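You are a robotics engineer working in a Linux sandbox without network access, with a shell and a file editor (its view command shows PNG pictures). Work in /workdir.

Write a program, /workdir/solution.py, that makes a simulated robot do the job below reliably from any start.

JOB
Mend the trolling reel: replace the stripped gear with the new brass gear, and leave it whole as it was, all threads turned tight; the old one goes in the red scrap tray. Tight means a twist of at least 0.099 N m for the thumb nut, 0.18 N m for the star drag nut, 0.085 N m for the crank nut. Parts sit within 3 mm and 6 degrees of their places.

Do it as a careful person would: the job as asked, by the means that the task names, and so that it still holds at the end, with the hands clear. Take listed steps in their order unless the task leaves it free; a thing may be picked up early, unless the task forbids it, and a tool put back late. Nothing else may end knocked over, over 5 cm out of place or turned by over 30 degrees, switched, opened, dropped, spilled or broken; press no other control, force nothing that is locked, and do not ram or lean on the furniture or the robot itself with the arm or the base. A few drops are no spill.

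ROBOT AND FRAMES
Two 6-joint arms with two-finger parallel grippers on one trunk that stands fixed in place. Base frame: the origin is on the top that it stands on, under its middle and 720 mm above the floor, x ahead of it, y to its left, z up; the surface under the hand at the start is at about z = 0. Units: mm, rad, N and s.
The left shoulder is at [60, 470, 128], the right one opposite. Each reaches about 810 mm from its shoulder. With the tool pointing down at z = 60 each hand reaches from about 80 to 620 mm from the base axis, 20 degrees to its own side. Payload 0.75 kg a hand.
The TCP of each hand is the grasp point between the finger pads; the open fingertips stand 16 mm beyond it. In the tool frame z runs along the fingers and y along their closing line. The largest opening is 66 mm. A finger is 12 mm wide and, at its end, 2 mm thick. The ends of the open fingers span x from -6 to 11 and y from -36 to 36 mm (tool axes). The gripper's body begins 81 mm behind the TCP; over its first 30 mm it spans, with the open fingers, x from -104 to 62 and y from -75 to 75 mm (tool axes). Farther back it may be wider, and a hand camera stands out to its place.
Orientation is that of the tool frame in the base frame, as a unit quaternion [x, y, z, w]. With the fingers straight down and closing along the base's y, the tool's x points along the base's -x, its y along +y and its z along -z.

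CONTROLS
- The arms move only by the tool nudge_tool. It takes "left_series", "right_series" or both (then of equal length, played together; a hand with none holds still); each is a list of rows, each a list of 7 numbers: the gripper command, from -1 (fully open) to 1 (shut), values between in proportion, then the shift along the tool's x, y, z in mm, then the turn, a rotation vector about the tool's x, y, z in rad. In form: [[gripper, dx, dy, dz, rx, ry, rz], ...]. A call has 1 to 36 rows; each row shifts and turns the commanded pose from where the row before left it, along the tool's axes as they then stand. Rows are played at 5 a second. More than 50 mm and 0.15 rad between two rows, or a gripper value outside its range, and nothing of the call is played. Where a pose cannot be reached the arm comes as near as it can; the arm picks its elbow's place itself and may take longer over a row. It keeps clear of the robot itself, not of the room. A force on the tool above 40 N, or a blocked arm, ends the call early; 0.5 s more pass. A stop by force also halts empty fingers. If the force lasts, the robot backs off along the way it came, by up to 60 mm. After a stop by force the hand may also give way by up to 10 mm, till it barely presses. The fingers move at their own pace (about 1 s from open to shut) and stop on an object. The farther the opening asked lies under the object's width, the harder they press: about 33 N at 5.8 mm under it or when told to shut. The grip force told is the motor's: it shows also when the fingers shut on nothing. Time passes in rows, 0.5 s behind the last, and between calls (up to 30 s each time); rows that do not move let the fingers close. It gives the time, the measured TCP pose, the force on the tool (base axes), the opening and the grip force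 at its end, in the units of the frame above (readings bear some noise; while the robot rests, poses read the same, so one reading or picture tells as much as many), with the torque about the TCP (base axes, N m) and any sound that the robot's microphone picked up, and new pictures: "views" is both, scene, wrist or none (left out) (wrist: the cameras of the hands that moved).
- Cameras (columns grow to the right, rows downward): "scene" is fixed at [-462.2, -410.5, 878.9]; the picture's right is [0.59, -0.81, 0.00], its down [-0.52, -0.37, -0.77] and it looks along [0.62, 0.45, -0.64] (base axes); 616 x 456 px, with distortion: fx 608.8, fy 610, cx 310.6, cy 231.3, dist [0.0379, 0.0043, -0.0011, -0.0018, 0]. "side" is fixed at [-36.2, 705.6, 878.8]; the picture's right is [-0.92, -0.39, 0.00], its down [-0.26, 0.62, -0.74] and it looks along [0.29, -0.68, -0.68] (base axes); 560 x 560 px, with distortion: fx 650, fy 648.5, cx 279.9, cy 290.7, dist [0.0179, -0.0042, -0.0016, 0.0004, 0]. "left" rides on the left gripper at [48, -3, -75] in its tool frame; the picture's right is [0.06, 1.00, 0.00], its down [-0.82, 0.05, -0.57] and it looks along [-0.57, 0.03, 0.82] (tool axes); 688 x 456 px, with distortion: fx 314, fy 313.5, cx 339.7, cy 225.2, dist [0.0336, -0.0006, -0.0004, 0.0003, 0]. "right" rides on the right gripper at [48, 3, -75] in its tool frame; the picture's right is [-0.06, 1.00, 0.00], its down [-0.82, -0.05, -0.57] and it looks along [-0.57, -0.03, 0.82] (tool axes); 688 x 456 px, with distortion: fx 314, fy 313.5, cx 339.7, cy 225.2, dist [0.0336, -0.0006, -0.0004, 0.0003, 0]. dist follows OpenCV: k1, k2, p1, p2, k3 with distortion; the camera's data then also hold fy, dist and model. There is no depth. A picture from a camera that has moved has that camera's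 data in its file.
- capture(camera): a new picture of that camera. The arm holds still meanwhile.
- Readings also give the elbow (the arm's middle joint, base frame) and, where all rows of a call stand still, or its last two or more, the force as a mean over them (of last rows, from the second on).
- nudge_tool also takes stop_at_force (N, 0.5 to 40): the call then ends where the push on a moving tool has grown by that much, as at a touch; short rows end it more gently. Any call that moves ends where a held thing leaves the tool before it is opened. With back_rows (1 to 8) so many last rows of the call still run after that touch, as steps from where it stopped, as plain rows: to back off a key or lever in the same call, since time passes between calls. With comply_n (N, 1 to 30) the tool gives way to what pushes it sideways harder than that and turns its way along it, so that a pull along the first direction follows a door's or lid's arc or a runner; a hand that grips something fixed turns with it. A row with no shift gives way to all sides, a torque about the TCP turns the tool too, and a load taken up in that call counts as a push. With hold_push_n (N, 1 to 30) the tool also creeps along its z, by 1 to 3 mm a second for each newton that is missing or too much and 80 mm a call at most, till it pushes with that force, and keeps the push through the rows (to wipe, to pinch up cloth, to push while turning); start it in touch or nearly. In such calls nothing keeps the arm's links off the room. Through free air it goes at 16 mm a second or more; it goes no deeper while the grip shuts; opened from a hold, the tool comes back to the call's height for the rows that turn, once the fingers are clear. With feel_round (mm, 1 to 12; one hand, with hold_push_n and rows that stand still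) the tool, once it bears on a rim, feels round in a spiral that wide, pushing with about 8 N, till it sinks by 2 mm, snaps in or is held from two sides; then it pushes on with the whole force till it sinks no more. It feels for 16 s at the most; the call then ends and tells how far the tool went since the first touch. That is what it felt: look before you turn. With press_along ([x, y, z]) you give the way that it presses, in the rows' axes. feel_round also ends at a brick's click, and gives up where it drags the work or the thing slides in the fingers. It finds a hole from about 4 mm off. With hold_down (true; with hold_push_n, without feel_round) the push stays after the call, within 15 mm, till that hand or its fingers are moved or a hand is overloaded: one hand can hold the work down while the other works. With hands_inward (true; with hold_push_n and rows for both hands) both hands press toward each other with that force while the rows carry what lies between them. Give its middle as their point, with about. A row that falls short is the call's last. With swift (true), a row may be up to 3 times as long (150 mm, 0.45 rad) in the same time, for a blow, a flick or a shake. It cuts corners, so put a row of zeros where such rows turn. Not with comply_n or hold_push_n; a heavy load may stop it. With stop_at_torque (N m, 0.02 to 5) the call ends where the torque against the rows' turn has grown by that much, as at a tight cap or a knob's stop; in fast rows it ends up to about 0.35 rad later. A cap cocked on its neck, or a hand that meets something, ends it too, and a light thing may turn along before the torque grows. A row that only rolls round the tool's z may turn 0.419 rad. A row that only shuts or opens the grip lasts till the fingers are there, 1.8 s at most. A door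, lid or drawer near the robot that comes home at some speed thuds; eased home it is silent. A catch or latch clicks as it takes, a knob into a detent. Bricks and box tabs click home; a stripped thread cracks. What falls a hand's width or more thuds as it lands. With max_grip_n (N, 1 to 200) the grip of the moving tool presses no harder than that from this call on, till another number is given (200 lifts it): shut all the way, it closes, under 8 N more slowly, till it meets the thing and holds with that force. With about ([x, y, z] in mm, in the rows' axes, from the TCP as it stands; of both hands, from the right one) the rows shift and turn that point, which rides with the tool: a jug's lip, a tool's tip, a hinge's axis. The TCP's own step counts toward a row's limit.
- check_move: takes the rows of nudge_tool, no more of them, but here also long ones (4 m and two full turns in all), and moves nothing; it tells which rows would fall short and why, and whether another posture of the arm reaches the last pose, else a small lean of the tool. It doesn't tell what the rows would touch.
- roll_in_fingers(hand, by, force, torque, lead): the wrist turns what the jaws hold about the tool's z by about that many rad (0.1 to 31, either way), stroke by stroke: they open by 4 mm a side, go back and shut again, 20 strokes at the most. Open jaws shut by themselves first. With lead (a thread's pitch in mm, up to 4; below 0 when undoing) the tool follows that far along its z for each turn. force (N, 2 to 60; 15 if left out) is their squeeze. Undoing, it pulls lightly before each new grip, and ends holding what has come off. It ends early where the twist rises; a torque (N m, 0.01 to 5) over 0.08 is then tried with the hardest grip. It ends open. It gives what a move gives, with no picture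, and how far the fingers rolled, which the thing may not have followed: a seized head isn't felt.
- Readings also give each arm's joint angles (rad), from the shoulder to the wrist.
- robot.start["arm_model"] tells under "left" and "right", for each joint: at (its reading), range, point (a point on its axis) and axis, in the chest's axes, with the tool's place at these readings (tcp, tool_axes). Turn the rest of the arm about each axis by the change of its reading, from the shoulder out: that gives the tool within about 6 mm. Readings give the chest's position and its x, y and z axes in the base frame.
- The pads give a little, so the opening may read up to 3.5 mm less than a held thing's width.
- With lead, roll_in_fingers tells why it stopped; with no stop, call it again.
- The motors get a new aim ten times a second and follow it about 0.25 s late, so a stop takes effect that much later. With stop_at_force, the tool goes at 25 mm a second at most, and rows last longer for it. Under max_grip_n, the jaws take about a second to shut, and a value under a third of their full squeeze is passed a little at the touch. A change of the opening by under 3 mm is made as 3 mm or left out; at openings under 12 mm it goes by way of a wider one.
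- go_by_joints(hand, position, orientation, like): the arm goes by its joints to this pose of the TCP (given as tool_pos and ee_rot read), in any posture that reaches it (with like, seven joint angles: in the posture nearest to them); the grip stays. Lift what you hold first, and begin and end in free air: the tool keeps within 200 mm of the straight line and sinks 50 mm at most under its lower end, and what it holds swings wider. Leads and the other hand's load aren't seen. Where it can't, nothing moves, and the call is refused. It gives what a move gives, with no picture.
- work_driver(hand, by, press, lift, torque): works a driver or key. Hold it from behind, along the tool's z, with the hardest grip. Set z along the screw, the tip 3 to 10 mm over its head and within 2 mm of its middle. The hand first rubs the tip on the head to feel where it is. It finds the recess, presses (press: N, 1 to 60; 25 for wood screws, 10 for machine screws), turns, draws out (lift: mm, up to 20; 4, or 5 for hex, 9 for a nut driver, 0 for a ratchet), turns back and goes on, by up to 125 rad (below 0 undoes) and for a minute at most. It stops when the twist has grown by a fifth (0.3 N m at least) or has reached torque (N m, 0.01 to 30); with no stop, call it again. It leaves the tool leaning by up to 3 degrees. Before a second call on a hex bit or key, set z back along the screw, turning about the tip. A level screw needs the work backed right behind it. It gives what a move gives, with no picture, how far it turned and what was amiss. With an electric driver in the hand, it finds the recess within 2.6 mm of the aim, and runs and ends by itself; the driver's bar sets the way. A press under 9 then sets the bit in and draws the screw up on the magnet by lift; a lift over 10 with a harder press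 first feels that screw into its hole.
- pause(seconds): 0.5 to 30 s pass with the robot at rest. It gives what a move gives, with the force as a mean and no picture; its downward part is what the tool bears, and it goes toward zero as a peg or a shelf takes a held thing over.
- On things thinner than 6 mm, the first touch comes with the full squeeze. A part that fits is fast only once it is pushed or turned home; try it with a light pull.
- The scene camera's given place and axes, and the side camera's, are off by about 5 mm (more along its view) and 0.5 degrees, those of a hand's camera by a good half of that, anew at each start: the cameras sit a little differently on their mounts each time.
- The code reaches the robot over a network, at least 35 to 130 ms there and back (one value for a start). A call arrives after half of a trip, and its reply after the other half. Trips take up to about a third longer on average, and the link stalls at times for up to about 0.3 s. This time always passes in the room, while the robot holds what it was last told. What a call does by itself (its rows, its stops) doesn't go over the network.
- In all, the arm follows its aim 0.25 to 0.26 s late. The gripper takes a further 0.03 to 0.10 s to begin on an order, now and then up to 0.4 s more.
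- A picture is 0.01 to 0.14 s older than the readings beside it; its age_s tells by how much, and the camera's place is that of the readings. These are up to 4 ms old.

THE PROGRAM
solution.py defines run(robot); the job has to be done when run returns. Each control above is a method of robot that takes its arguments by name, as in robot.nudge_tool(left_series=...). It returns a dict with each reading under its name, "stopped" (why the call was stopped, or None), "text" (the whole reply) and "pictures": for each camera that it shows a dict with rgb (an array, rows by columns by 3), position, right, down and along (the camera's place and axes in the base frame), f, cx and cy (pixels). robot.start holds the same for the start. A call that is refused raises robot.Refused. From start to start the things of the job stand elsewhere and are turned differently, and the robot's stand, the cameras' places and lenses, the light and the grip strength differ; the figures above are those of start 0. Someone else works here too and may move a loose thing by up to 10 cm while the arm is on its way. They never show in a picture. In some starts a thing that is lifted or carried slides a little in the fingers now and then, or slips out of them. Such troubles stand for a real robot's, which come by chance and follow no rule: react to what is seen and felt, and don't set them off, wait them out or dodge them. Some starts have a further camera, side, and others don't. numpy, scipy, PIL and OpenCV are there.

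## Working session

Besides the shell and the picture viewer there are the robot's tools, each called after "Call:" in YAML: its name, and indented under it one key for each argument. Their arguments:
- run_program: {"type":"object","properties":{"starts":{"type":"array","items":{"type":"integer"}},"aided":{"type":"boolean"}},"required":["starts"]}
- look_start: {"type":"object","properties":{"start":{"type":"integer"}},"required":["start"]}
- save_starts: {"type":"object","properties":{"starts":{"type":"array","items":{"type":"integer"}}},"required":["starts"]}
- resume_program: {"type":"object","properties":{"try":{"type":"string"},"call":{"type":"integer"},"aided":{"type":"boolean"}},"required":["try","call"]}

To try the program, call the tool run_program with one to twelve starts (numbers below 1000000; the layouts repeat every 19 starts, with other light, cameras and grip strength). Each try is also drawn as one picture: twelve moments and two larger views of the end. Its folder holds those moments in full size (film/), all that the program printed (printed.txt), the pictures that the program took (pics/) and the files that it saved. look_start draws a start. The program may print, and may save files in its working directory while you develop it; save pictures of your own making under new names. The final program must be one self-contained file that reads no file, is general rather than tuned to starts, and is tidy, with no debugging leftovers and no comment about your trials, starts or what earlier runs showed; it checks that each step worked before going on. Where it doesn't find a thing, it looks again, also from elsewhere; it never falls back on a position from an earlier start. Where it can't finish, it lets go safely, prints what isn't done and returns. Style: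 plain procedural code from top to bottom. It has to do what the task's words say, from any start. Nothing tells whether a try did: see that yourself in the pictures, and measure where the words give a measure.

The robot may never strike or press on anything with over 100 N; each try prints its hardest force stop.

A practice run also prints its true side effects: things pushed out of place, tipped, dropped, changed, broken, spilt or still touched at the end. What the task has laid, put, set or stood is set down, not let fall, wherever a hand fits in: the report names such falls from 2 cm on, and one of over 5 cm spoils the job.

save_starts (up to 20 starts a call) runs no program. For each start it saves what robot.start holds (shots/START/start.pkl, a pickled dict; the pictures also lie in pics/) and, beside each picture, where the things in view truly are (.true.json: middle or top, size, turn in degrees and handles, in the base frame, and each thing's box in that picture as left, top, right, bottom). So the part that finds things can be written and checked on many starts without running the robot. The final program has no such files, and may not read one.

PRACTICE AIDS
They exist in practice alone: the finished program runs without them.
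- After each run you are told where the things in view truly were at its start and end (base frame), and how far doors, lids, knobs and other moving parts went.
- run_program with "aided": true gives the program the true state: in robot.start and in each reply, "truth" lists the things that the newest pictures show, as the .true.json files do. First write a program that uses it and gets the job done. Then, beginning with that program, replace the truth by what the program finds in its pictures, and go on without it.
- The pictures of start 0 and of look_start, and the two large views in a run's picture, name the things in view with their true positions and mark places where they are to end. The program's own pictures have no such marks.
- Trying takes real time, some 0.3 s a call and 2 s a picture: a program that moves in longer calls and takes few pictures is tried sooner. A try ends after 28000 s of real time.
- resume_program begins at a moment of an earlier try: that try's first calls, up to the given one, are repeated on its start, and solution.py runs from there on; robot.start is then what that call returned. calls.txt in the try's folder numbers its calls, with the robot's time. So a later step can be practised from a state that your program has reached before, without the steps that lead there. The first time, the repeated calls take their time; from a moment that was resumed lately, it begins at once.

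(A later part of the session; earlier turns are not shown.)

View /workdir/tmp/scenes0.png

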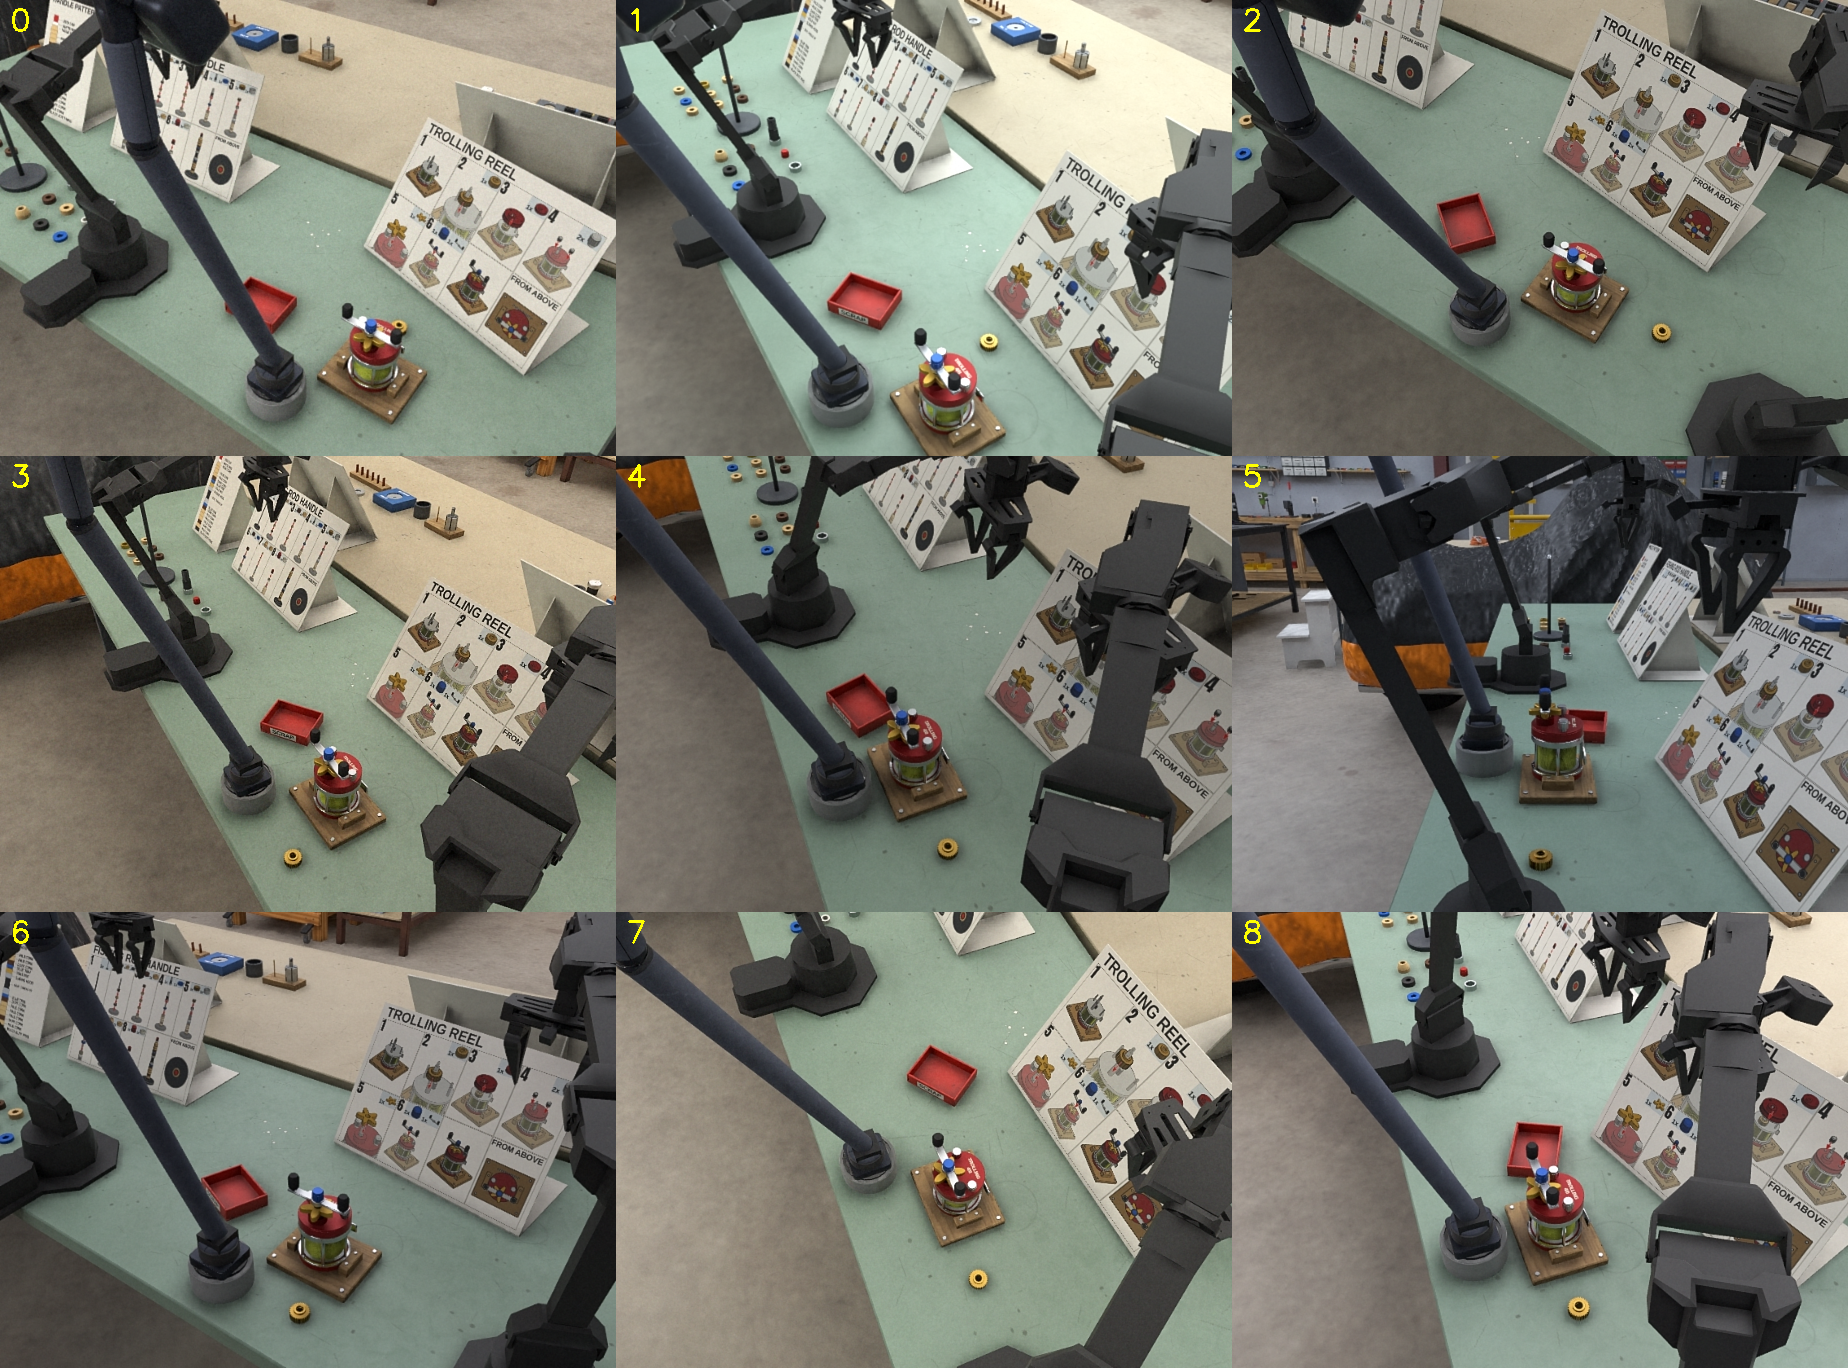

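View /workdir/tmp/scenes1.png

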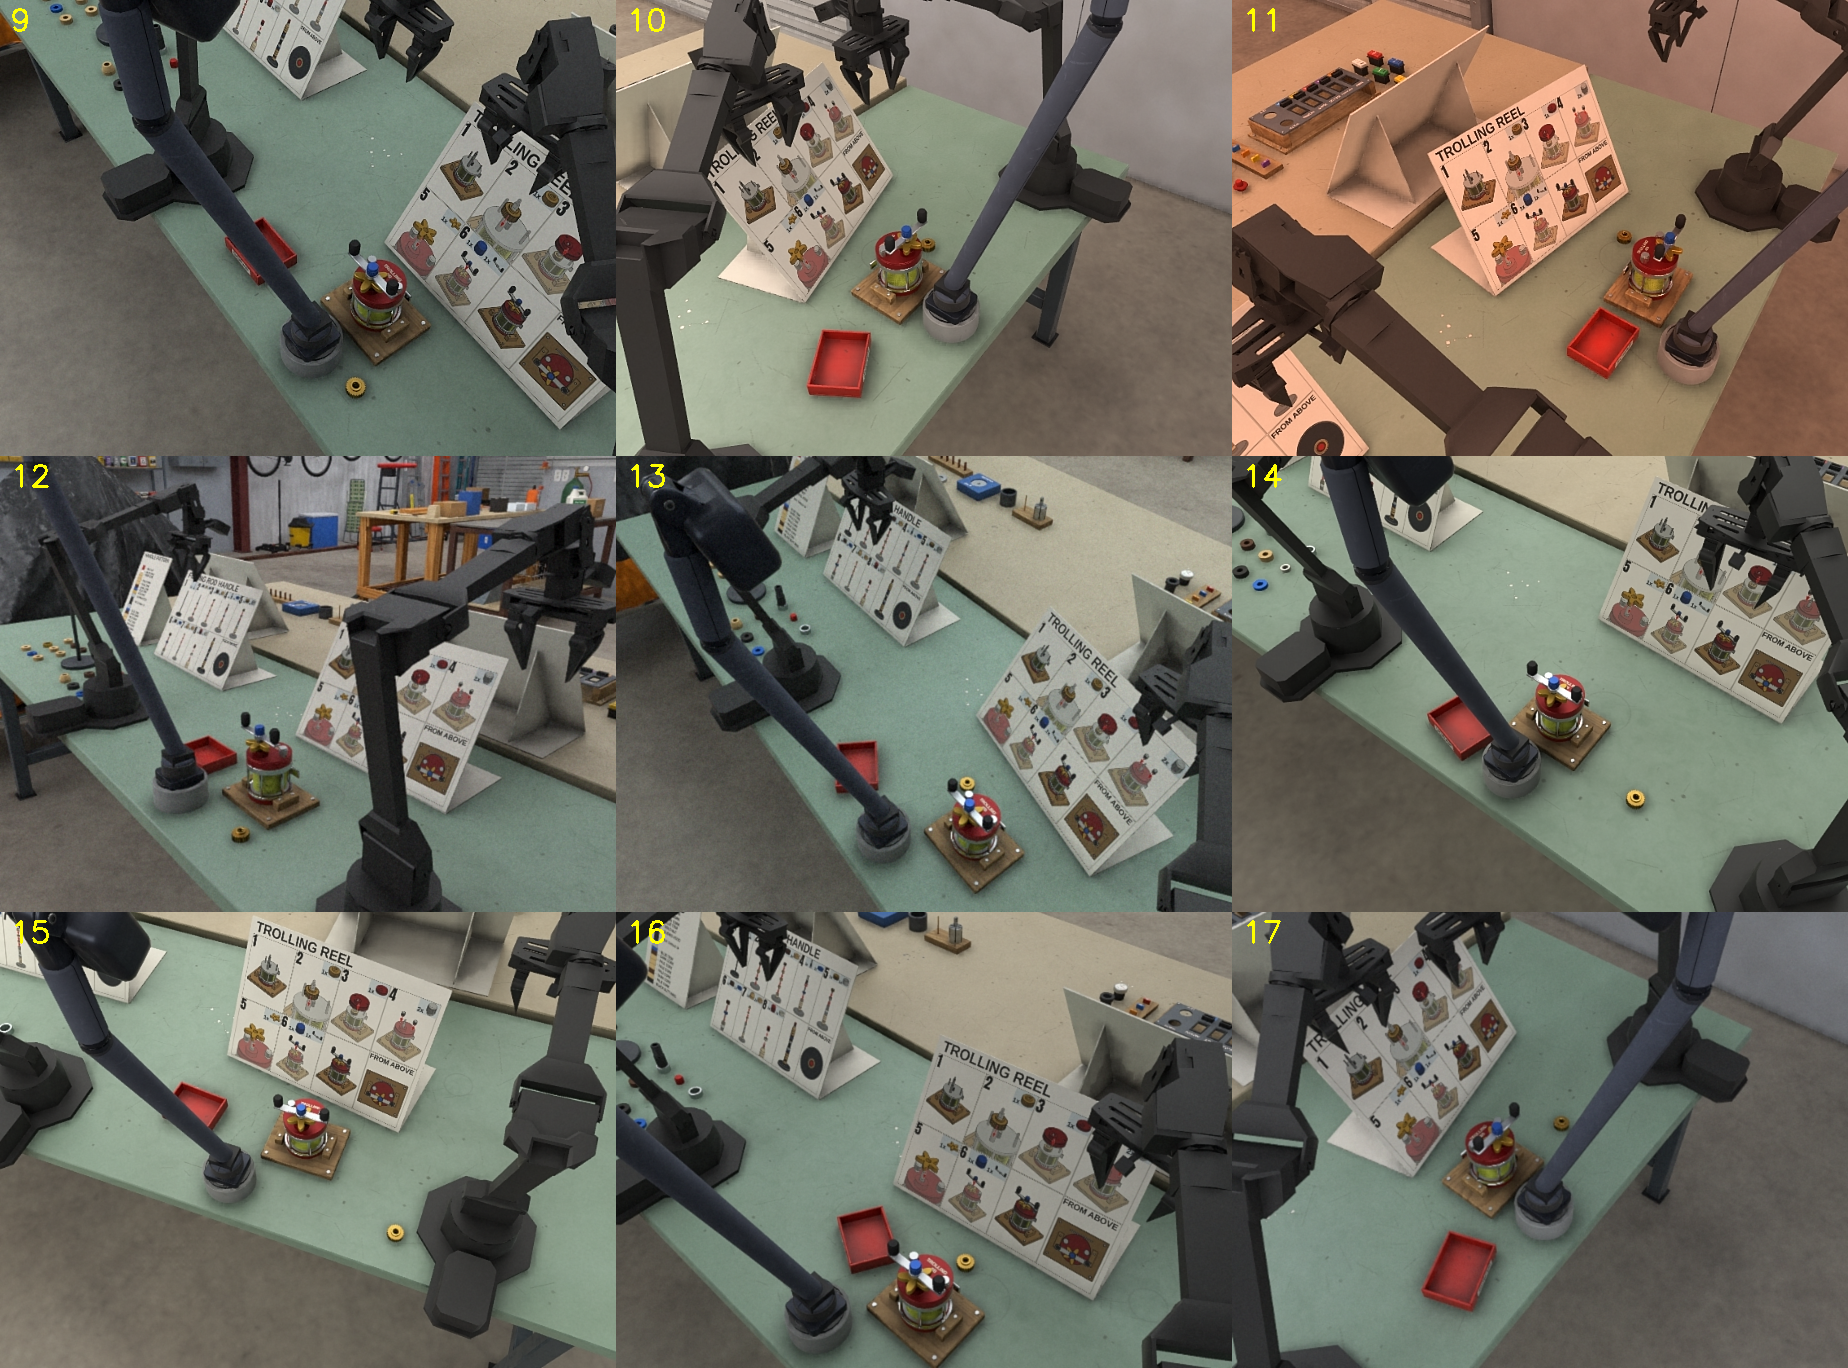

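```bash
cd /workdir; python3 -c "
import pickle,cv2,numpy as np
st=pickle.load(open('shots/16/start.pkl','rb'))['pictures']
a=cv2.resize(st['scene']['rgb'][110:400,270:570,::-1],None,fx=3,fy=3,interpolation=cv2.INTER_CUBIC)
b=cv2.resize(st['scene']['rgb'][311:456,240:390,::-1],None,fx=6,fy=6,interpolation=cv2.INTER_CUBIC)
cv2.imwrite('tmp/a.png',np.hstack([a,b]))
"
```

```text
(no output)
```

View /workdir/tmp/a.png

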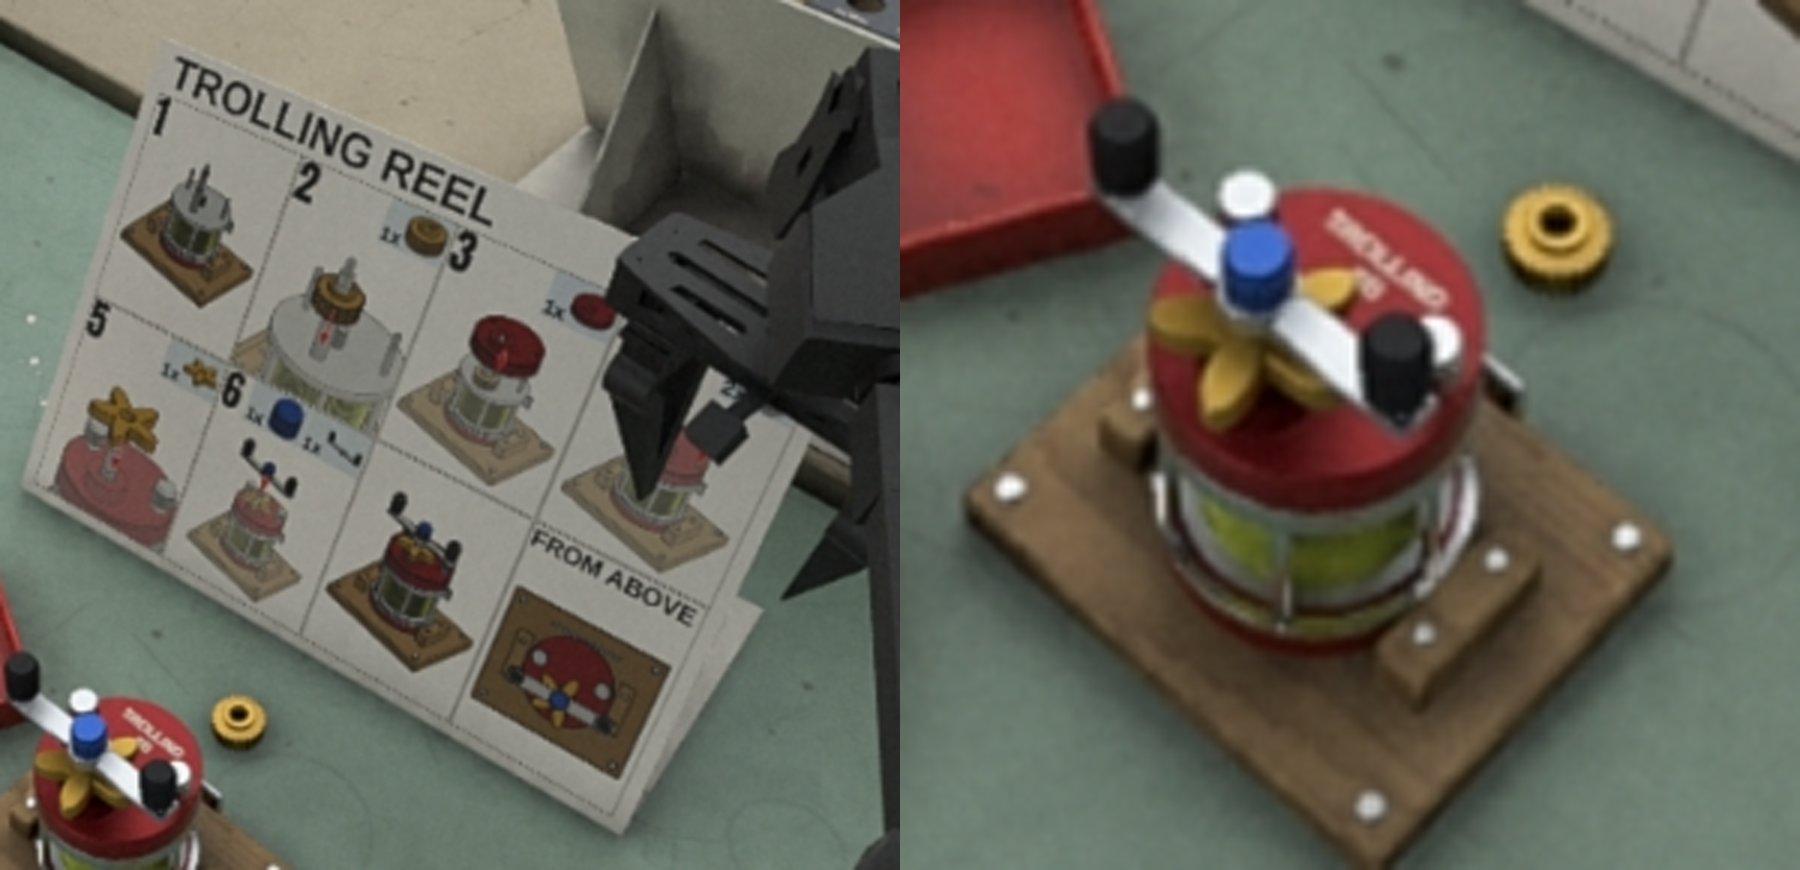

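```bash
cd /workdir; mkdir -p dev; cat > dev/base0.py <<'E'
import numpy as np, cv2, pickle, time, os
from scipy.spatial.transform import Rotation as Rot
np.set_printoptions(precision=2, suppress=True, linewidth=200)
DOWN = np.diag([-1.0, 1.0, -1.0])
def down(yaw): return Rot.from_euler('z', yaw, degrees=True).as_matrix() @ DOWN
def pose(r, h='right'): return np.array(r[h+'_tool_pos'], float), Rot.from_quat(r[h+'_ee_rot']).as_matrix()
def rows_between(p0, R0, p1, R1, g, step=30., turn=0.12):
    rv = Rot.from_matrix(R0.T @ R1).as_rotvec()
    n = int(max(1, np.ceil(np.linalg.norm(p1-p0)/step), np.ceil(np.linalg.norm(rv)/turn)))
    out = []; R = R0
    for i in range(n):
        out.append([g, *(R.T @ (p1-p0)/n), *(rv/n)]); R = R @ Rot.from_rotvec(rv/n).as_matrix()
    return [[float(x) for x in r] for r in out]
def show(tag, r, h='right'):
    p, R = pose(r, h)
    print(tag, 't', r['t'], p, Rot.from_matrix(R @ DOWN.T).as_rotvec(degrees=True), 'F', r[h+'_wrist_force'], 'T', r[h+'_ft_torque'], 'w', r[h+'_width'], r[h+'_finger_force'], r[h+'_joint angles'], r['stopped'])
E
cat > dev/e1.py <<'E'
def run(robot):
    print(os.getcwd(), os.listdir('.'), [a for a in dir(robot) if a[0] != '_'])
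    r = robot.start
    log = []
    th = {t['name']: t for t in r['truth']}
    c = np.array(th['crank nut']['centre'])
    p, R = pose(r)
    def go(p1, R1, g=-1, views='wrist'):
        nonlocal p, R, r
        p1 = np.array(p1, float)
        rows = rows_between(p, R, p1, R1, g)
        r = robot.nudge_tool(right_series=rows, views=views)
        p, R = p1, R1
        print('cmd', p1, Rot.from_matrix(R1 @ DOWN.T).as_rotvec(degrees=True)); show('   ', r)
        log.append(r)
    go([200, -300, 300], down(45))
    print(r['text']); print(r.keys())
    for i in range(3):
        r = robot.nudge_tool(right_series=[[-1,0,0,0,0,0,0]]*2); show('zero', r)
    for i in range(8):
        r = robot.nudge_tool(right_series=[[-1,1,0,0,0,0,0]]); show('x+1', r)
    for i in range(8):
        r = robot.nudge_tool(right_series=[[-1,-1,0,0,0,0,0]]); show('x-1', r)
    for i in range(8):
        r = robot.nudge_tool(right_series=[[-1,0,1,0,0,0,0]]); show('y+1', r)
    for i in range(8):
        r = robot.nudge_tool(right_series=[[-1,0,-1,0,0,0,0]]); show('y-1', r)
    go([c[0], c[1], 260], down(45))
    go([c[0], c[1], 210], down(45))
    go([c[0], c[1], 210], down(0))
    go([c[0], c[1], 210], down(90))
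    go([c[0]+20, c[1]-70, 210], down(90))
    go([c[0]+20, c[1]-120, 150], down(90))
    go([c[0]+20, c[1]-120, 150], down(90), 0)
    go([c[0]+20, c[1]-120, 150], down(90), 1)
    print(robot.check_move(right_series=[[-1,0,0,0,0,0,0.1]])['text'])
    pickle.dump(log, open('log.pkl', 'wb'))
E
cat dev/base0.py dev/e1.py > solution.py
```

```text
(no output)
```

Call:
run_program:
  starts: [0]
  aided: true

```text
start 0: the program ran to its end; ended at 46 s after 45 calls; force stops 0; side effects: none; picture: runs/002_start0/film.png
truly, at the start (base frame, mm): new brass gear middle [245.0, -94.0, 8.0], turned -46.0 degrees; reel side cover middle [125.0, -110.0, 100.0], turned -90.0 degrees; reel crank middle [105.0, -110.0, 154.0], turned -90.0 degrees; thumb nut middle [133.0, -79.0, 113.0], turned -90.0 degrees; thumb nut middle [133.0, -141.0, 113.0], turned -90.0 degrees; star drag nut middle [105.0, -112.0, 123.0], turned -90.0 degrees; crank nut middle [105.0, -110.0, 153.0], turned -90.0 degrees; red scrap tray top [137.0, 147.0, 4.0], turned -85.0 degrees; rod handle leaflet middle [444.0, 630.0, 133.0], turned -90.0 degrees; reel leaflet middle [435.0, -146.0, 133.0], turned -107.0 degrees; reel seat middle [176.0, 765.0, 36.0], turned -74.0 degrees; blue trim ring middle [40.0, 633.0, 4.0], turned -121.0 degrees
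truly, at the end (base frame, mm): new brass gear middle [245.0, -94.0, 8.0], turned -46.0 degrees; reel side cover middle [125.0, -110.0, 100.0], turned -90.0 degrees; reel crank middle [105.0, -110.0, 154.0], turned -90.0 degrees; thumb nut middle [133.0, -79.0, 113.0], turned -90.0 degrees; thumb nut middle [133.0, -141.0, 113.0], turned -90.0 degrees; star drag nut middle [105.0, -112.0, 123.0], turned -90.0 degrees; crank nut middle [105.0, -110.0, 153.0], turned -90.0 degrees; red scrap tray top [137.0, 147.0, 4.0], turned -85.0 degrees; reel leaflet middle [435.0, -146.0, 133.0], turned -107.0 degrees; rod handle leaflet middle [444.0, 630.0, 133.0], turned -90.0 degrees; red scrap tray middle [137.0, 147.0, 13.0], turned -85.0 degrees; reel seat middle [176.0, 765.0, 36.0], turned -74.0 degrees; blue trim ring middle [40.0, 633.0, 4.0], turned -121.0 degrees
0.03] w 66.0 0.1 [0.922, -0.433, 0.0, 1.756, -0.012, 1.822, 0.133] None
y-1 t 28.8 [ 194.6 -297.9  299.2] [-0.71 -0.12 45.03] F [-4.3, -4.6, -6.0] T [0.03, 0.02, -0.03] w 66.0 0.1 [0.918, -0.433, 0.0, 1.756, -0.012, 1.822, 0.129] None
y-1 t 29.6 [ 195.3 -298.2  299.5] [-0.71 -0.12 45.03] F [-6.4, -3.8, -6.7] T [0.03, 0.04, -0.05] w 66.0 0.0 [0.915, -0.433, 0.0, 1.754, -0.012, 1.822, 0.126] None
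y-1 t 30.5 [ 196.1 -298.8  299.5] [-0.71 -0.12 45.03] F [-5.4, -5.2, -6.3] T [0.06, 0.03, -0.05] w 66.0 0.1 [0.909, -0.433, 0.0, 1.754, -0.012, 1.822, 0.12] None
y-1 t 31.3 [ 197.1 -299.6  299.6] [-0.71 -0.24 45.03] F [-5.0, -4.2, -4.5] T [0.01, 0.05, -0.01] w 66.0 0.1 [0.904, -0.433, 0.0, 1.754, -0.012, 1.822, 0.115] None
y-1 t 32.1 [ 198.  -300.2  299.6] [-0.71 -0.24 45.03] F [-2.8, -0.6, 0.5] T [-0.06, 0.11, -0.03] w 66.0 0.1 [0.899, -0.433, 0.0, 1.754, -0.012, 1.822, 0.11] None
cmd [ 105. -110.  260.] [ 0.  0. 45.]
    t 34.4 [ 104.3 -114.8  256. ] [-1.29 -0.12 45.03] F [-0.1, -14.1, -6.9] T [-0.32, 0.12, 0.04] w 66.0 0.1 [1.454, 0.012, 0.0, 1.464, -0.012, 1.686, 0.665] None
cmd [ 105. -110.  210.] [ 0.  0. 45.]
    t 35.6 [ 104.3 -110.6  210.6] [-0.82 -0.47 45.18] F [0.2, 2.9, 6.2] T [-0.26, 0.11, 0.03] w 66.0 0.1 [1.456, 0.016, 0.0, 1.611, -0.012, 1.524, 0.667] None
cmd [ 105. -110.  210.] [0. 0. 0.]
    t 37.6 [ 104.2 -110.3  207.4] [-0.34 -0.69  0.8 ] F [-0.7, 0.9, 2.0] T [-0.28, 0.06, 0.01] w 66.0 0.0 [1.456, 0.016, 0.0, 1.621, -0.012, 1.51, 1.442] None
cmd [ 105. -110.  210.] [ 0.  0. 90.]
    t 41.1 [ 104.6 -110.8  206.6] [-1.14 -0.13 89.59] F [0.6, 4.4, 5.6] T [-0.34, 0.11, -0.05] w 66.0 0.0 [1.456, 0.016, 0.0, 1.623, -0.016, 1.511, -0.108] None
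cmd [ 125. -180.  210.] [ 0.  0. 90.]
    t 42.3 [ 123.9 -178.   202.7] [-1.66  0.89 90.15] F [1.7, 13.1, 3.7] T [-0.22, 0.05, -0.05] w 66.0 0.0 [1.367, -0.178, 0.0, 1.854, -0.016, 1.492, -0.206] None
cmd [ 125. -230.  150.] [ 0.  0. 90.]
    t 43.6 [ 125.6 -228.5  146.5] [-1.53  0.76 90.16] F [1.0, 12.5, 2.3] T [-0.23, 0.11, -0.05] w 66.0 0.1 [1.318, -0.304, 0.0, 2.166, -0.016, 1.302, -0.251] None
cmd [ 125. -230.  150.] [ 0.  0. 90.]
    t 45.0 [ 126.5 -230.1  145. ] [-1.53  0.76 90.16] F [2.8, 11.0, 1.0] T [-0.16, -0.06, 0.0] w 33.0 0.1 [1.312, -0.305, 0.0, 2.173, -0.016, 1.297, -0.257] None
cmd [ 125. -230.  150.] [ 0.  0. 90.]
    t 46.2 [ 126.9 -230.3  144.9] [-1.53  0.76 90.16] F [0.3, 7.9, -0.4] T [-0.18, -0.06, 0.0] w 0.0 25.8 [1.311, -0.307, 0.0, 2.173, -0.016, 1.297, -0.258] None
every row is in reach
```

```bash
cd /workdir; ls -R runs/002_start0 | head -70; cat runs/002_start0/printed.txt | cut -c1-200; head -5 runs/002_start0/calls.txt | cut -c1-300
```

```text
runs/002_start0:
calls.txt
film
film.png
log.pkl
pics
printed.txt
solution.py

runs/002_start0/film:
00_0s.png
01_5s.png
02_11s.png
03_11s.png
04_17s.png
05_23s.png
06_28s.png
07_34s.png
08_41s.png
09_41s.png
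10_46s.png
11_46s.png

runs/002_start0/pics:
000_left.json
000_left.png
000_right.json
000_right.png
000_scene.json
000_scene.png
000_side.json
000_side.png
001_right.json
001_right.png
042_right.json
042_right.png
044_right.json
044_right.png
045_right.json
045_right.png
046_right.json
046_right.png
048_right.json
048_right.png
049_right.json
049_right.png
050_right.json
050_right.png
051_right.json
051_right.png
/workdir/runs/002_start0 ['.link', 'solution.py', 'printed.txt', 'pics'] ['Refused', 'start']
cmd [ 200. -300.  300.] [ 0.  0. 45.]
    t 2.2 [ 200.9 -298.3  298.1] [-0.82  0.24 44.77] F [5.2, 6.0, 8.4] T [-0.17, 0.27, 0.05] w 66.0 0.1 [0.894, -0.417, 0.0, 1.747, -0.01, 1.822, 0.106] None
t: 2.2
left_tool_pos: [300.3, 469.9, 326.2]
left_ee_rot: [0.003, 1.0, 0.001, -0.003]
left_wrist_force: [0.6, 0.6, 0.6]
left_ft_torque: [0.1, 0.03, 0.02]
left_width: 66.0
left_finger_force: 0.0
left_joint angles: [0.002, -0.337, 0.0, 1.585, -0.002, 1.901, -0.005]
left_elbow: [16.8, 470.1, 431.0]
right_tool_pos: [200.9, -298.3, 298.1]
right_ee_rot: [-0.381, 0.925, -0.007, -0.002]
right_wrist_force: [5.2, 6.0, 8.4]
right_ft_torque: [-0.17, 0.27, 0.05]
right_width: 66.0
right_finger_force: 0.1
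right_joint angles: [0.894, -0.417, 0.0, 1.747, -0.01, 1.822, 0.106]
right_elbow: [18.3, -522.0, 426.1]
right joints allow a turn about the tool's z of: [2.793, -3.142]
chest position: [-0.0, -0.1, 128.1]
chest axes: [[1.0, 0.0, 0.0], [0.0, 1.0, 0.0], [0.0, 0.0, 1.0]]
dict_keys(['stopped', 'text', 't', 'left_tool_pos', 'left_ee_rot', 'left_wrist_force', 'left_ft_torque', 'left_width', 'left_finger_force', 'left_joint angles', 'left_elbow', 'right_tool_pos', 'right_
zero t 3.3 [ 200.1 -297.8  298. ] [-0.82  0.24 45.18] F [5.3, 4.0, 6.9] T [-0.16, 0.27, 0.03] w 66.0 0.2 [0.897, -0.417, 0.0, 1.747, -0.01, 1.822, 0.108] None
zero t 4.5 [ 200.1 -297.8  297.9] [-0.82  0.24 45.18] F [4.9, 3.6, 5.3] T [-0.14, 0.25, 0.07] w 66.0 0.1 [0.897, -0.417, 0.0, 1.749, -0.01, 1.822, 0.108] None
zero t 5.5 [ 200.  -297.8  297.8] [-0.82  0.24 45.18] F [4.2, 4.0, 5.5] T [-0.08, 0.25, 0.05] w 66.0 0.2 [0.899, -0.417, 0.0, 1.749, -0.01, 1.822, 0.108] None
x+1 t 6.3 [ 199.9 -297.8  297.7] [-0.82  0.24 45.03] F [6.5, 4.3, 8.2] T [-0.15, 0.23, 0.07] w 66.0 0.0 [0.899, -0.419, 0.0, 1.749, -0.01, 1.822, 0.11] None
x+1 t 7.2 [ 199.8 -297.9  297.6] [-0.82  0.24 45.03] F [5.7, 7.1, 7.1] T [0.16, -0.01, 0.06] w 66.0 0.1 [0.899, -0.419, 0.0, 1.751, -0.01, 1.822, 0.11] None
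x+1 t 8.0 [ 199.7 -297.9  297.4] [-0.94  0.24 45.03] F [8.3, 8.5, 9.0] T [0.17, -0.02, 0.07] w 66.0 0.1 [0.899, -0.419, 0.0, 1.751, -0.012, 1.822, 0.11] None
x+1 t 8.8 [ 198.9 -298.8  298. ] [-0.82  0.24 45.03] F [7.1, 9.5, 7.4] T [0.27, -0.11, -0.01] w 66.0 0.0 [0.899, -0.422, 0.0, 1.752, -0.012, 1.824, 0.11] None
x+1 t 9.6 [ 198.  -299.9  297.2] [-0.94  0.24 45.03] F [7.0, 8.9, 8.0] T [0.17, 0.0, 0.04] w 66.0 0.2 [0.899, -0.426, 0.0, 1.758, -0.012, 1.824, 0.11] None
x+1 t 10.5 [ 197.3 -300.5  297.7] [-0.82  0.24 45.03] F [6.0, 10.0, 8.1] T [0.32, -0.12, -0.01] w 66.0 0.0 [0.899, -0.429, 0.0, 1.759, -0.012, 1.824, 0.11] None
x+1 t 11.3 [ 197.3 -300.6  297.6] [-0.94  0.24 45.03] F [7.2, 9.0, 6.8] T [0.28, -0.09, -0.01] w 66.0 0.0 [0.899, -0.429, 0.0, 1.759, -0.012, 1.824, 0.11] None
x+1 t 12.1 [ 196.4 -302.   297.5] [-0.94  0.24 45.03] F [7.8, 8.7, 6.4] T [0.3, -0.09, 0.07] w 66.0 0.0 [0.899, -0.435, 0.0, 1.763, -0.012, 1.826, 0.11] None
x-1 t 13.0 [ 196.3 -302.1  297.4] [-0.94  0.24 45.03] F [8.0, 7.6, 5.1] T [0.27, -0.07, 0.04] w 66.0 0.1 [0.901, -0.436, 0.0, 1.763, -0.012, 1.826, 0.11] None
x-1 t 13.8 [ 196.3 -302.3  297.4] [-0.94  0.24 45.03] F [2.5, 4.0, -0.2] T [0.21, -0.05, 0.02] w 66.0 0.0 [0.899, -0.436, 0.0, 1.765, -0.012, 1.826, 0.11] None
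x-1 t 14.6 [ 196.3 -302.3  297.4] [-0.94  0.24 45.03] F [1.6, 4.0, 4.0] T [-0.09, 0.16, -0.01] w 66.0 0.1 [0.899, -0.436, 0.0, 1.765, -0.012, 1.826, 0.11] None
x-1 t 15.5 [ 196.3 -302.3  297.4] [-0.94  0.24 45.03] F [1.9, 2.3, 2.3] T [-0.12, 0.17, 0.04] w 66.0 0.1 [0.899, -0.436, 0.0, 1.765, -0.012, 1.826, 0.11] None
x-1 t 16.3 [ 196.3 -302.3  297.4] [-0.94  0.24 45.03] F [-0.9, -1.1, -1.8] T [-0.19, 0.21, 0.01] w 66.0 0.1 [0.899, -0.436, 0.0, 1.765, -0.012, 1.826, 0.11] None
x-1 t 17.1 [ 196.4 -302.3  297.5] [-0.82  0.24 45.03] F [-1.3, -1.6, -2.3] T [-0.19, 0.23, 0.01] w 66.0 0.0 [0.899, -0.436, 0.0, 1.765, -0.012, 1.826, 0.11] None
x-1 t 18.0 [ 196.5 -302.2  297.6] [-0.82  0.24 45.03] F [-4.2, -2.5, -5.0] T [-0.21, 0.23, 0.01] w 66.0 0.1 [0.899, -0.436, 0.0, 1.765, -0.012, 1.826, 0.11] None
x-1 t 18.8 [ 196.7 -302.2  297.7] [-0.82  0.24 45.03] F [-6.4, -5.7, -7.9] T [-0.21, 0.25, -0.05] w 66.0 0.1 [0.899, -0.436, 0.0, 1.763, -0.012, 1.826, 0.108] None
y+1 t 19.6 [ 196.5 -302.   298.3] [-0.82  0.12 45.03] F [-4.9, -7.1, -9.1] T [-0.19, 0.21, 0.06] w 66.0 0.0 [0.899, -0.436, 0.0, 1.761, -0.012, 1.824, 0.11] None
y+1 t 20.5 [ 196.6 -301.8  298.5] [-0.82  0.   45.03] F [-4.9, -7.1, -8.1] T [-0.15, 0.19, 0.03] w 66.0 0.1 [0.899, -0.436, 0.0, 1.761, -0.012, 1.824, 0.11] None
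y+1 t 21.3 [ 196.7 -301.1  298.3] [-0.82  0.   45.03] F [-4.2, -7.3, -7.2] T [-0.2, 0.24, 0.06] w 66.0 0.1 [0.901, -0.435, 0.0, 1.759, -0.012, 1.824, 0.112] None
y+1 t 22.1 [ 196.1 -300.3  298.4] [-0.71 -0.12 45.03] F [-3.6, -6.9, -5.8] T [-0.14, 0.21, 0.04] w 66.0 0.0 [0.906, -0.435, 0.0, 1.759, -0.012, 1.824, 0.117] None
y+1 t 23.0 [ 194.8 -299.   298.5] [-0.71 -0.12 45.03] F [-3.5, -6.5, -7.0] T [-0.11, 0.2, 0.08] w 66.0 0.1 [0.913, -0.435, 0.0, 1.759, -0.012, 1.822, 0.124] None
y+1 t 23.8 [ 194.  -297.8  298.9] [-0.71 -0.12 45.03] F [-2.1, -5.1, -4.2] T [-0.02, 0.11, 0.08] w 66.0 0.0 [0.92, -0.435, 0.0, 1.758, -0.012, 1.822, 0.131] None
y+1 t 24.6 [ 192.9 -297.4  299. ] [-0.71 -0.12 45.03] F [-1.9, -4.8, -3.0] T [0.01, 0.04, 0.04] w 66.0 0.1 [0.925, -0.433, 0.0, 1.758, -0.012, 1.822, 0.136] None
y+1 t 25.5 [ 192.3 -296.6  298.9] [-0.71 -0.12 45.03] F [-2.4, -5.0, -6.5] T [0.02, 0.04, 0.06] w 66.0 0.0 [0.93, -0.433, 0.0, 1.758, -0.012, 1.822, 0.141] None
y-1 t 26.3 [ 192.3 -296.5  299. ] [-0.71 -0.12 45.03] F [-4.9, -4.4, -6.9] T [0.02, 0.05, -0.02] w 66.0 0.1 [0.93, -0.433, 0.0, 1.756, -0.012, 1.822, 0.141] None
y-1 t 27.1 [ 193.2 -296.8  298.9] [-0.71 -0.12 45.03] F [-6.2, -6.5, -8.7] T [-0.02, 0.04, -0.01] w 66.0 0.0 [0.925, -0.433, 0.0, 1.756, -0.012, 1.822, 0.138] None
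y-1 t 28.0 [ 193.9 -297.2  299.2] [-0.71 -0.12 45.03] F [-5.9, -4.4, -5.8] T [0.0, 0.08, -0.03] w 66.0 0.1 [0.922, -0.433, 0.0, 1.756, -0.012, 1.822, 0.133] None
y-1 t 28.8 [ 194.6 -297.9  299.2] [-0.71 -0.12 45.03] F [-4.3, -4.6, -6.0] T [0.03, 0.02, -0.03] w 66.0 0.1 [0.918, -0.433, 0.0, 1.756, -0.012, 1.822, 0.129] None
y-1 t 29.6 [ 195.3 -298.2  299.5] [-0.71 -0.12 45.03] F [-6.4, -3.8, -6.7] T [0.03, 0.04, -0.05] w 66.0 0.0 [0.915, -0.433, 0.0, 1.754, -0.012, 1.822, 0.126] None
y-1 t 30.5 [ 196.1 -298.8  299.5] [-0.71 -0.12 45.03] F [-5.4, -5.2, -6.3] T [0.06, 0.03, -0.05] w 66.0 0.1 [0.909, -0.433, 0.0, 1.754, -0.012, 1.822, 0.12] None
y-1 t 31.3 [ 197.1 -299.6  299.6] [-0.71 -0.24 45.03] F [-5.0, -4.2, -4.5] T [0.01, 0.05, -0.01] w 66.0 0.1 [0.904, -0.433, 0.0, 1.754, -0.012, 1.822, 0.115] None
y-1 t 32.1 [ 198.  -300.2  299.6] [-0.71 -0.24 45.03] F [-2.8, -0.6, 0.5] T [-0.06, 0.11, -0.03] w 66.0 0.1 [0.899, -0.433, 0.0, 1.754, -0.012, 1.822, 0.11] None
cmd [ 105. -110.  260.] [ 0.  0. 45.]
    t 34.4 [ 104.3 -114.8  256. ] [-1.29 -0.12 45.03] F [-0.1, -14.1, -6.9] T [-0.32, 0.12, 0.04] w 66.0 0.1 [1.454, 0.012, 0.0, 1.464, -0.012, 1.686, 0.665] None
cmd [ 105. -110.  210.] [ 0.  0. 45.]
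    t 35.6 [ 104.3 -110.6  210.6] [-0.82 -0.47 45.18] F [0.2, 2.9, 6.2] T [-0.26, 0.11, 0.03] w 66.0 0.1 [1.456, 0.016, 0.0, 1.611, -0.012, 1.524, 0.667] None
cmd [ 105. -110.  210.] [0. 0. 0.]
    t 37.6 [ 104.2 -110.3  207.4] [-0.34 -0.69  0.8 ] F [-0.7, 0.9, 2.0] T [-0.28, 0.06, 0.01] w 66.0 0.0 [1.456, 0.016, 0.0, 1.621, -0.012, 1.51, 1.442] None
cmd [ 105. -110.  210.] [ 0.  0. 90.]
    t 41.1 [ 104.6 -110.8  206.6] [-1.14 -0.13 89.59] F [0.6, 4.4, 5.6] T [-0.34, 0.11, -0.05] w 66.0 0.0 [1.456, 0.016, 0.0, 1.623, -0.016, 1.511, -0.108] None
cmd [ 125. -180.  210.] [ 0.  0. 90.]
    t 42.3 [ 123.9 -178.   202.7] [-1.66  0.89 90.15] F [1.7, 13.1, 3.7] T [-0.22, 0.05, -0.05] w 66.0 0.0 [1.367, -0.178, 0.0, 1.854, -0.016, 1.492, -0.206] None
cmd [ 125. -230.  150.] [ 0.  0. 90.]
    t 43.6 [ 125.6 -228.5  146.5] [-1.53  0.76 90.16] F [1.0, 12.5, 2.3] T [-0.23, 0.11, -0.05] w 66.0 0.1 [1.318, -0.304, 0.0, 2.166, -0.016, 1.302, -0.251] None
cmd [ 125. -230.  150.] [ 0.  0. 90.]
    t 45.0 [ 126.5 -230.1  145. ] [-1.53  0.76 90.16] F [2.8, 11.0, 1.0] T [-0.16, -0.06, 0.0] w 33.0 0.1 [1.312, -0.305, 0.0, 2.173, -0.016, 1.297, -0.257] None
cmd [ 125. -230.  150.] [ 0.  0. 90.]
    t 46.2 [ 126.9 -230.3  144.9] [-1.53  0.76 90.16] F [0.3, 7.9, -0.4] T [-0.18, -0.06, 0.0] w 0.0 25.8 [1.311, -0.307, 0.0, 2.173, -0.016, 1.297, -0.258] None
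every row is in reach
1 2.2 s nudge_tool
2 3.3 s nudge_tool
3 4.5 s nudge_tool
4 5.5 s nudge_tool
5 6.3 s nudge_tool
```

```bash
cd /workdir; cat > dev/mont.py <<'E'
import sys,cv2,numpy as np,os
def mont(files,out,cols=2,scale=1.0,crop=None,labels=None):
    ims=[]
    for i,f in enumerate(files):
        im=cv2.imread(f) if isinstance(f,str) else f
        if crop: im=im[crop[1]:crop[3],crop[0]:crop[2]]
        im=cv2.resize(im,None,fx=scale,fy=scale,interpolation=cv2.INTER_CUBIC if scale>1 else cv2.INTER_AREA)
        lab=labels[i] if labels else (os.path.basename(f)[:-4] if isinstance(f,str) else '')
        cv2.putText(im,lab,(5,18),0,0.55,(0,255,255),1)
        ims.append(im)
    H=max(i.shape[0] for i in ims);W=max(i.shape[1] for i in ims)
    ims=[cv2.copyMakeBorder(i,0,H-i.shape[0],0,W-i.shape[1],0) for i in ims]
    while len(ims)%cols: ims.append(np.zeros_like(ims[0]))
    cv2.imwrite(out,np.vstack([np.hstack(ims[i:i+cols]) for i in range(0,len(ims),cols)]))
if __name__=='__main__':
    import argparse
    a=argparse.ArgumentParser();a.add_argument('files',nargs='+');a.add_argument('-o',default='/workdir/tmp/a.png');a.add_argument('-c',type=int,default=2);a.add_argument('-s',type=float,default=1.);a.add_argument('--crop',type=int,nargs=4)
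    x=a.parse_args();mont(x.files,x.o,x.c,x.s,x.crop)
E
python3 dev/mont.py runs/002_start0/pics/04[2-9]_right.png runs/002_start0/pics/05*_right.png -c 3 -s 0.95
```

```text
(no output)
```

View /workdir/tmp/a.png

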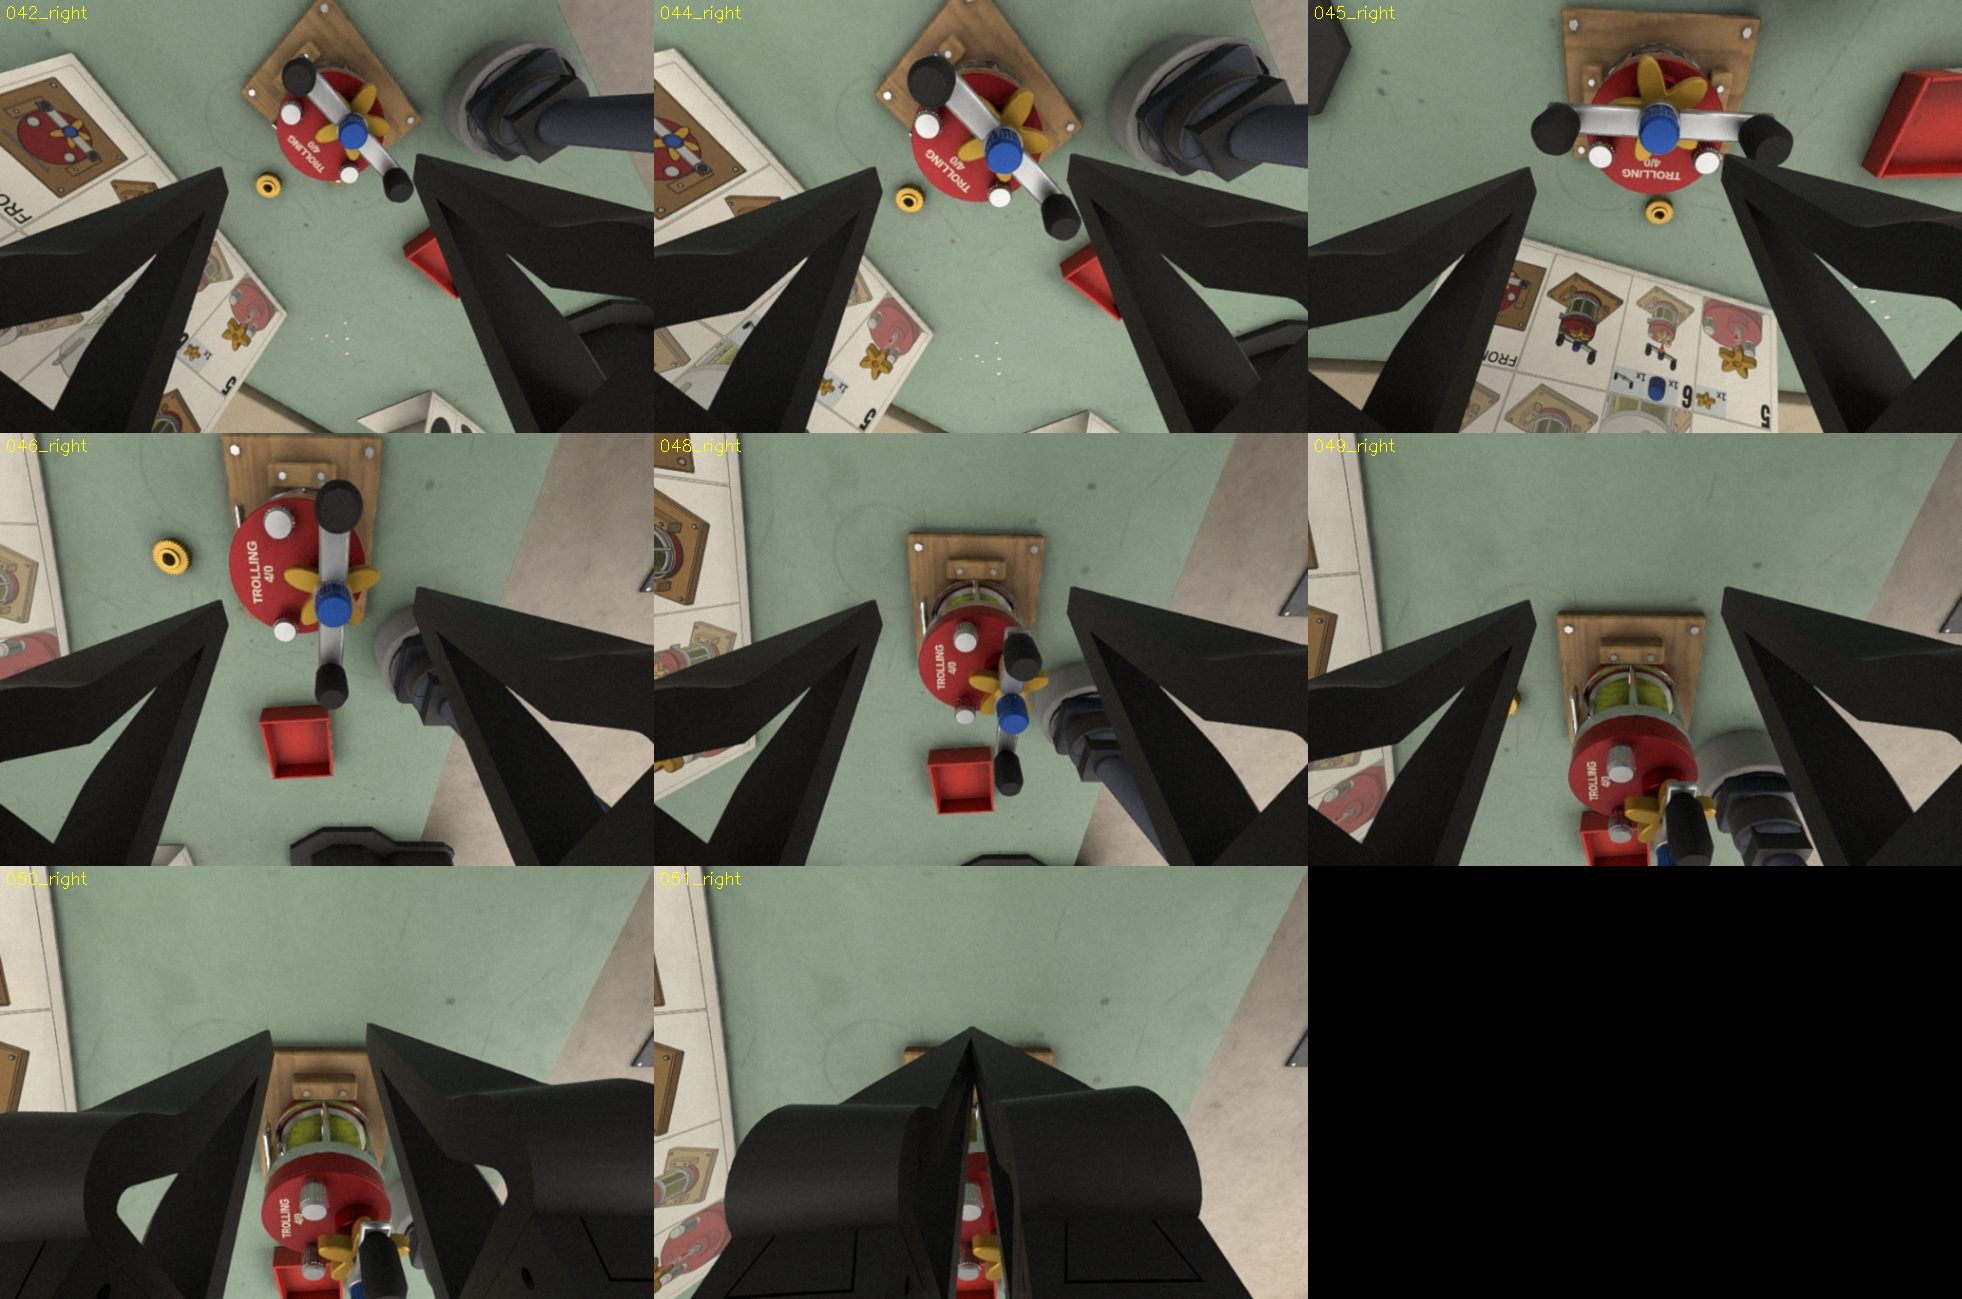

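```bash
cd /workdir; python3 -c "
import cv2,numpy as np
d='runs/002_start0/pics/'
def z(f,x,y,w,h,s): return cv2.resize(cv2.imread(d+f)[y:y+h,x:x+w],None,fx=s,fy=s,interpolation=cv2.INTER_CUBIC)
cv2.imwrite('tmp/a.png',np.hstack([z('046_right.png',150,0,270,300,3.5),z('049_right.png',230,156,220,300,3.5)]))
"
```

```text
(no output)
```

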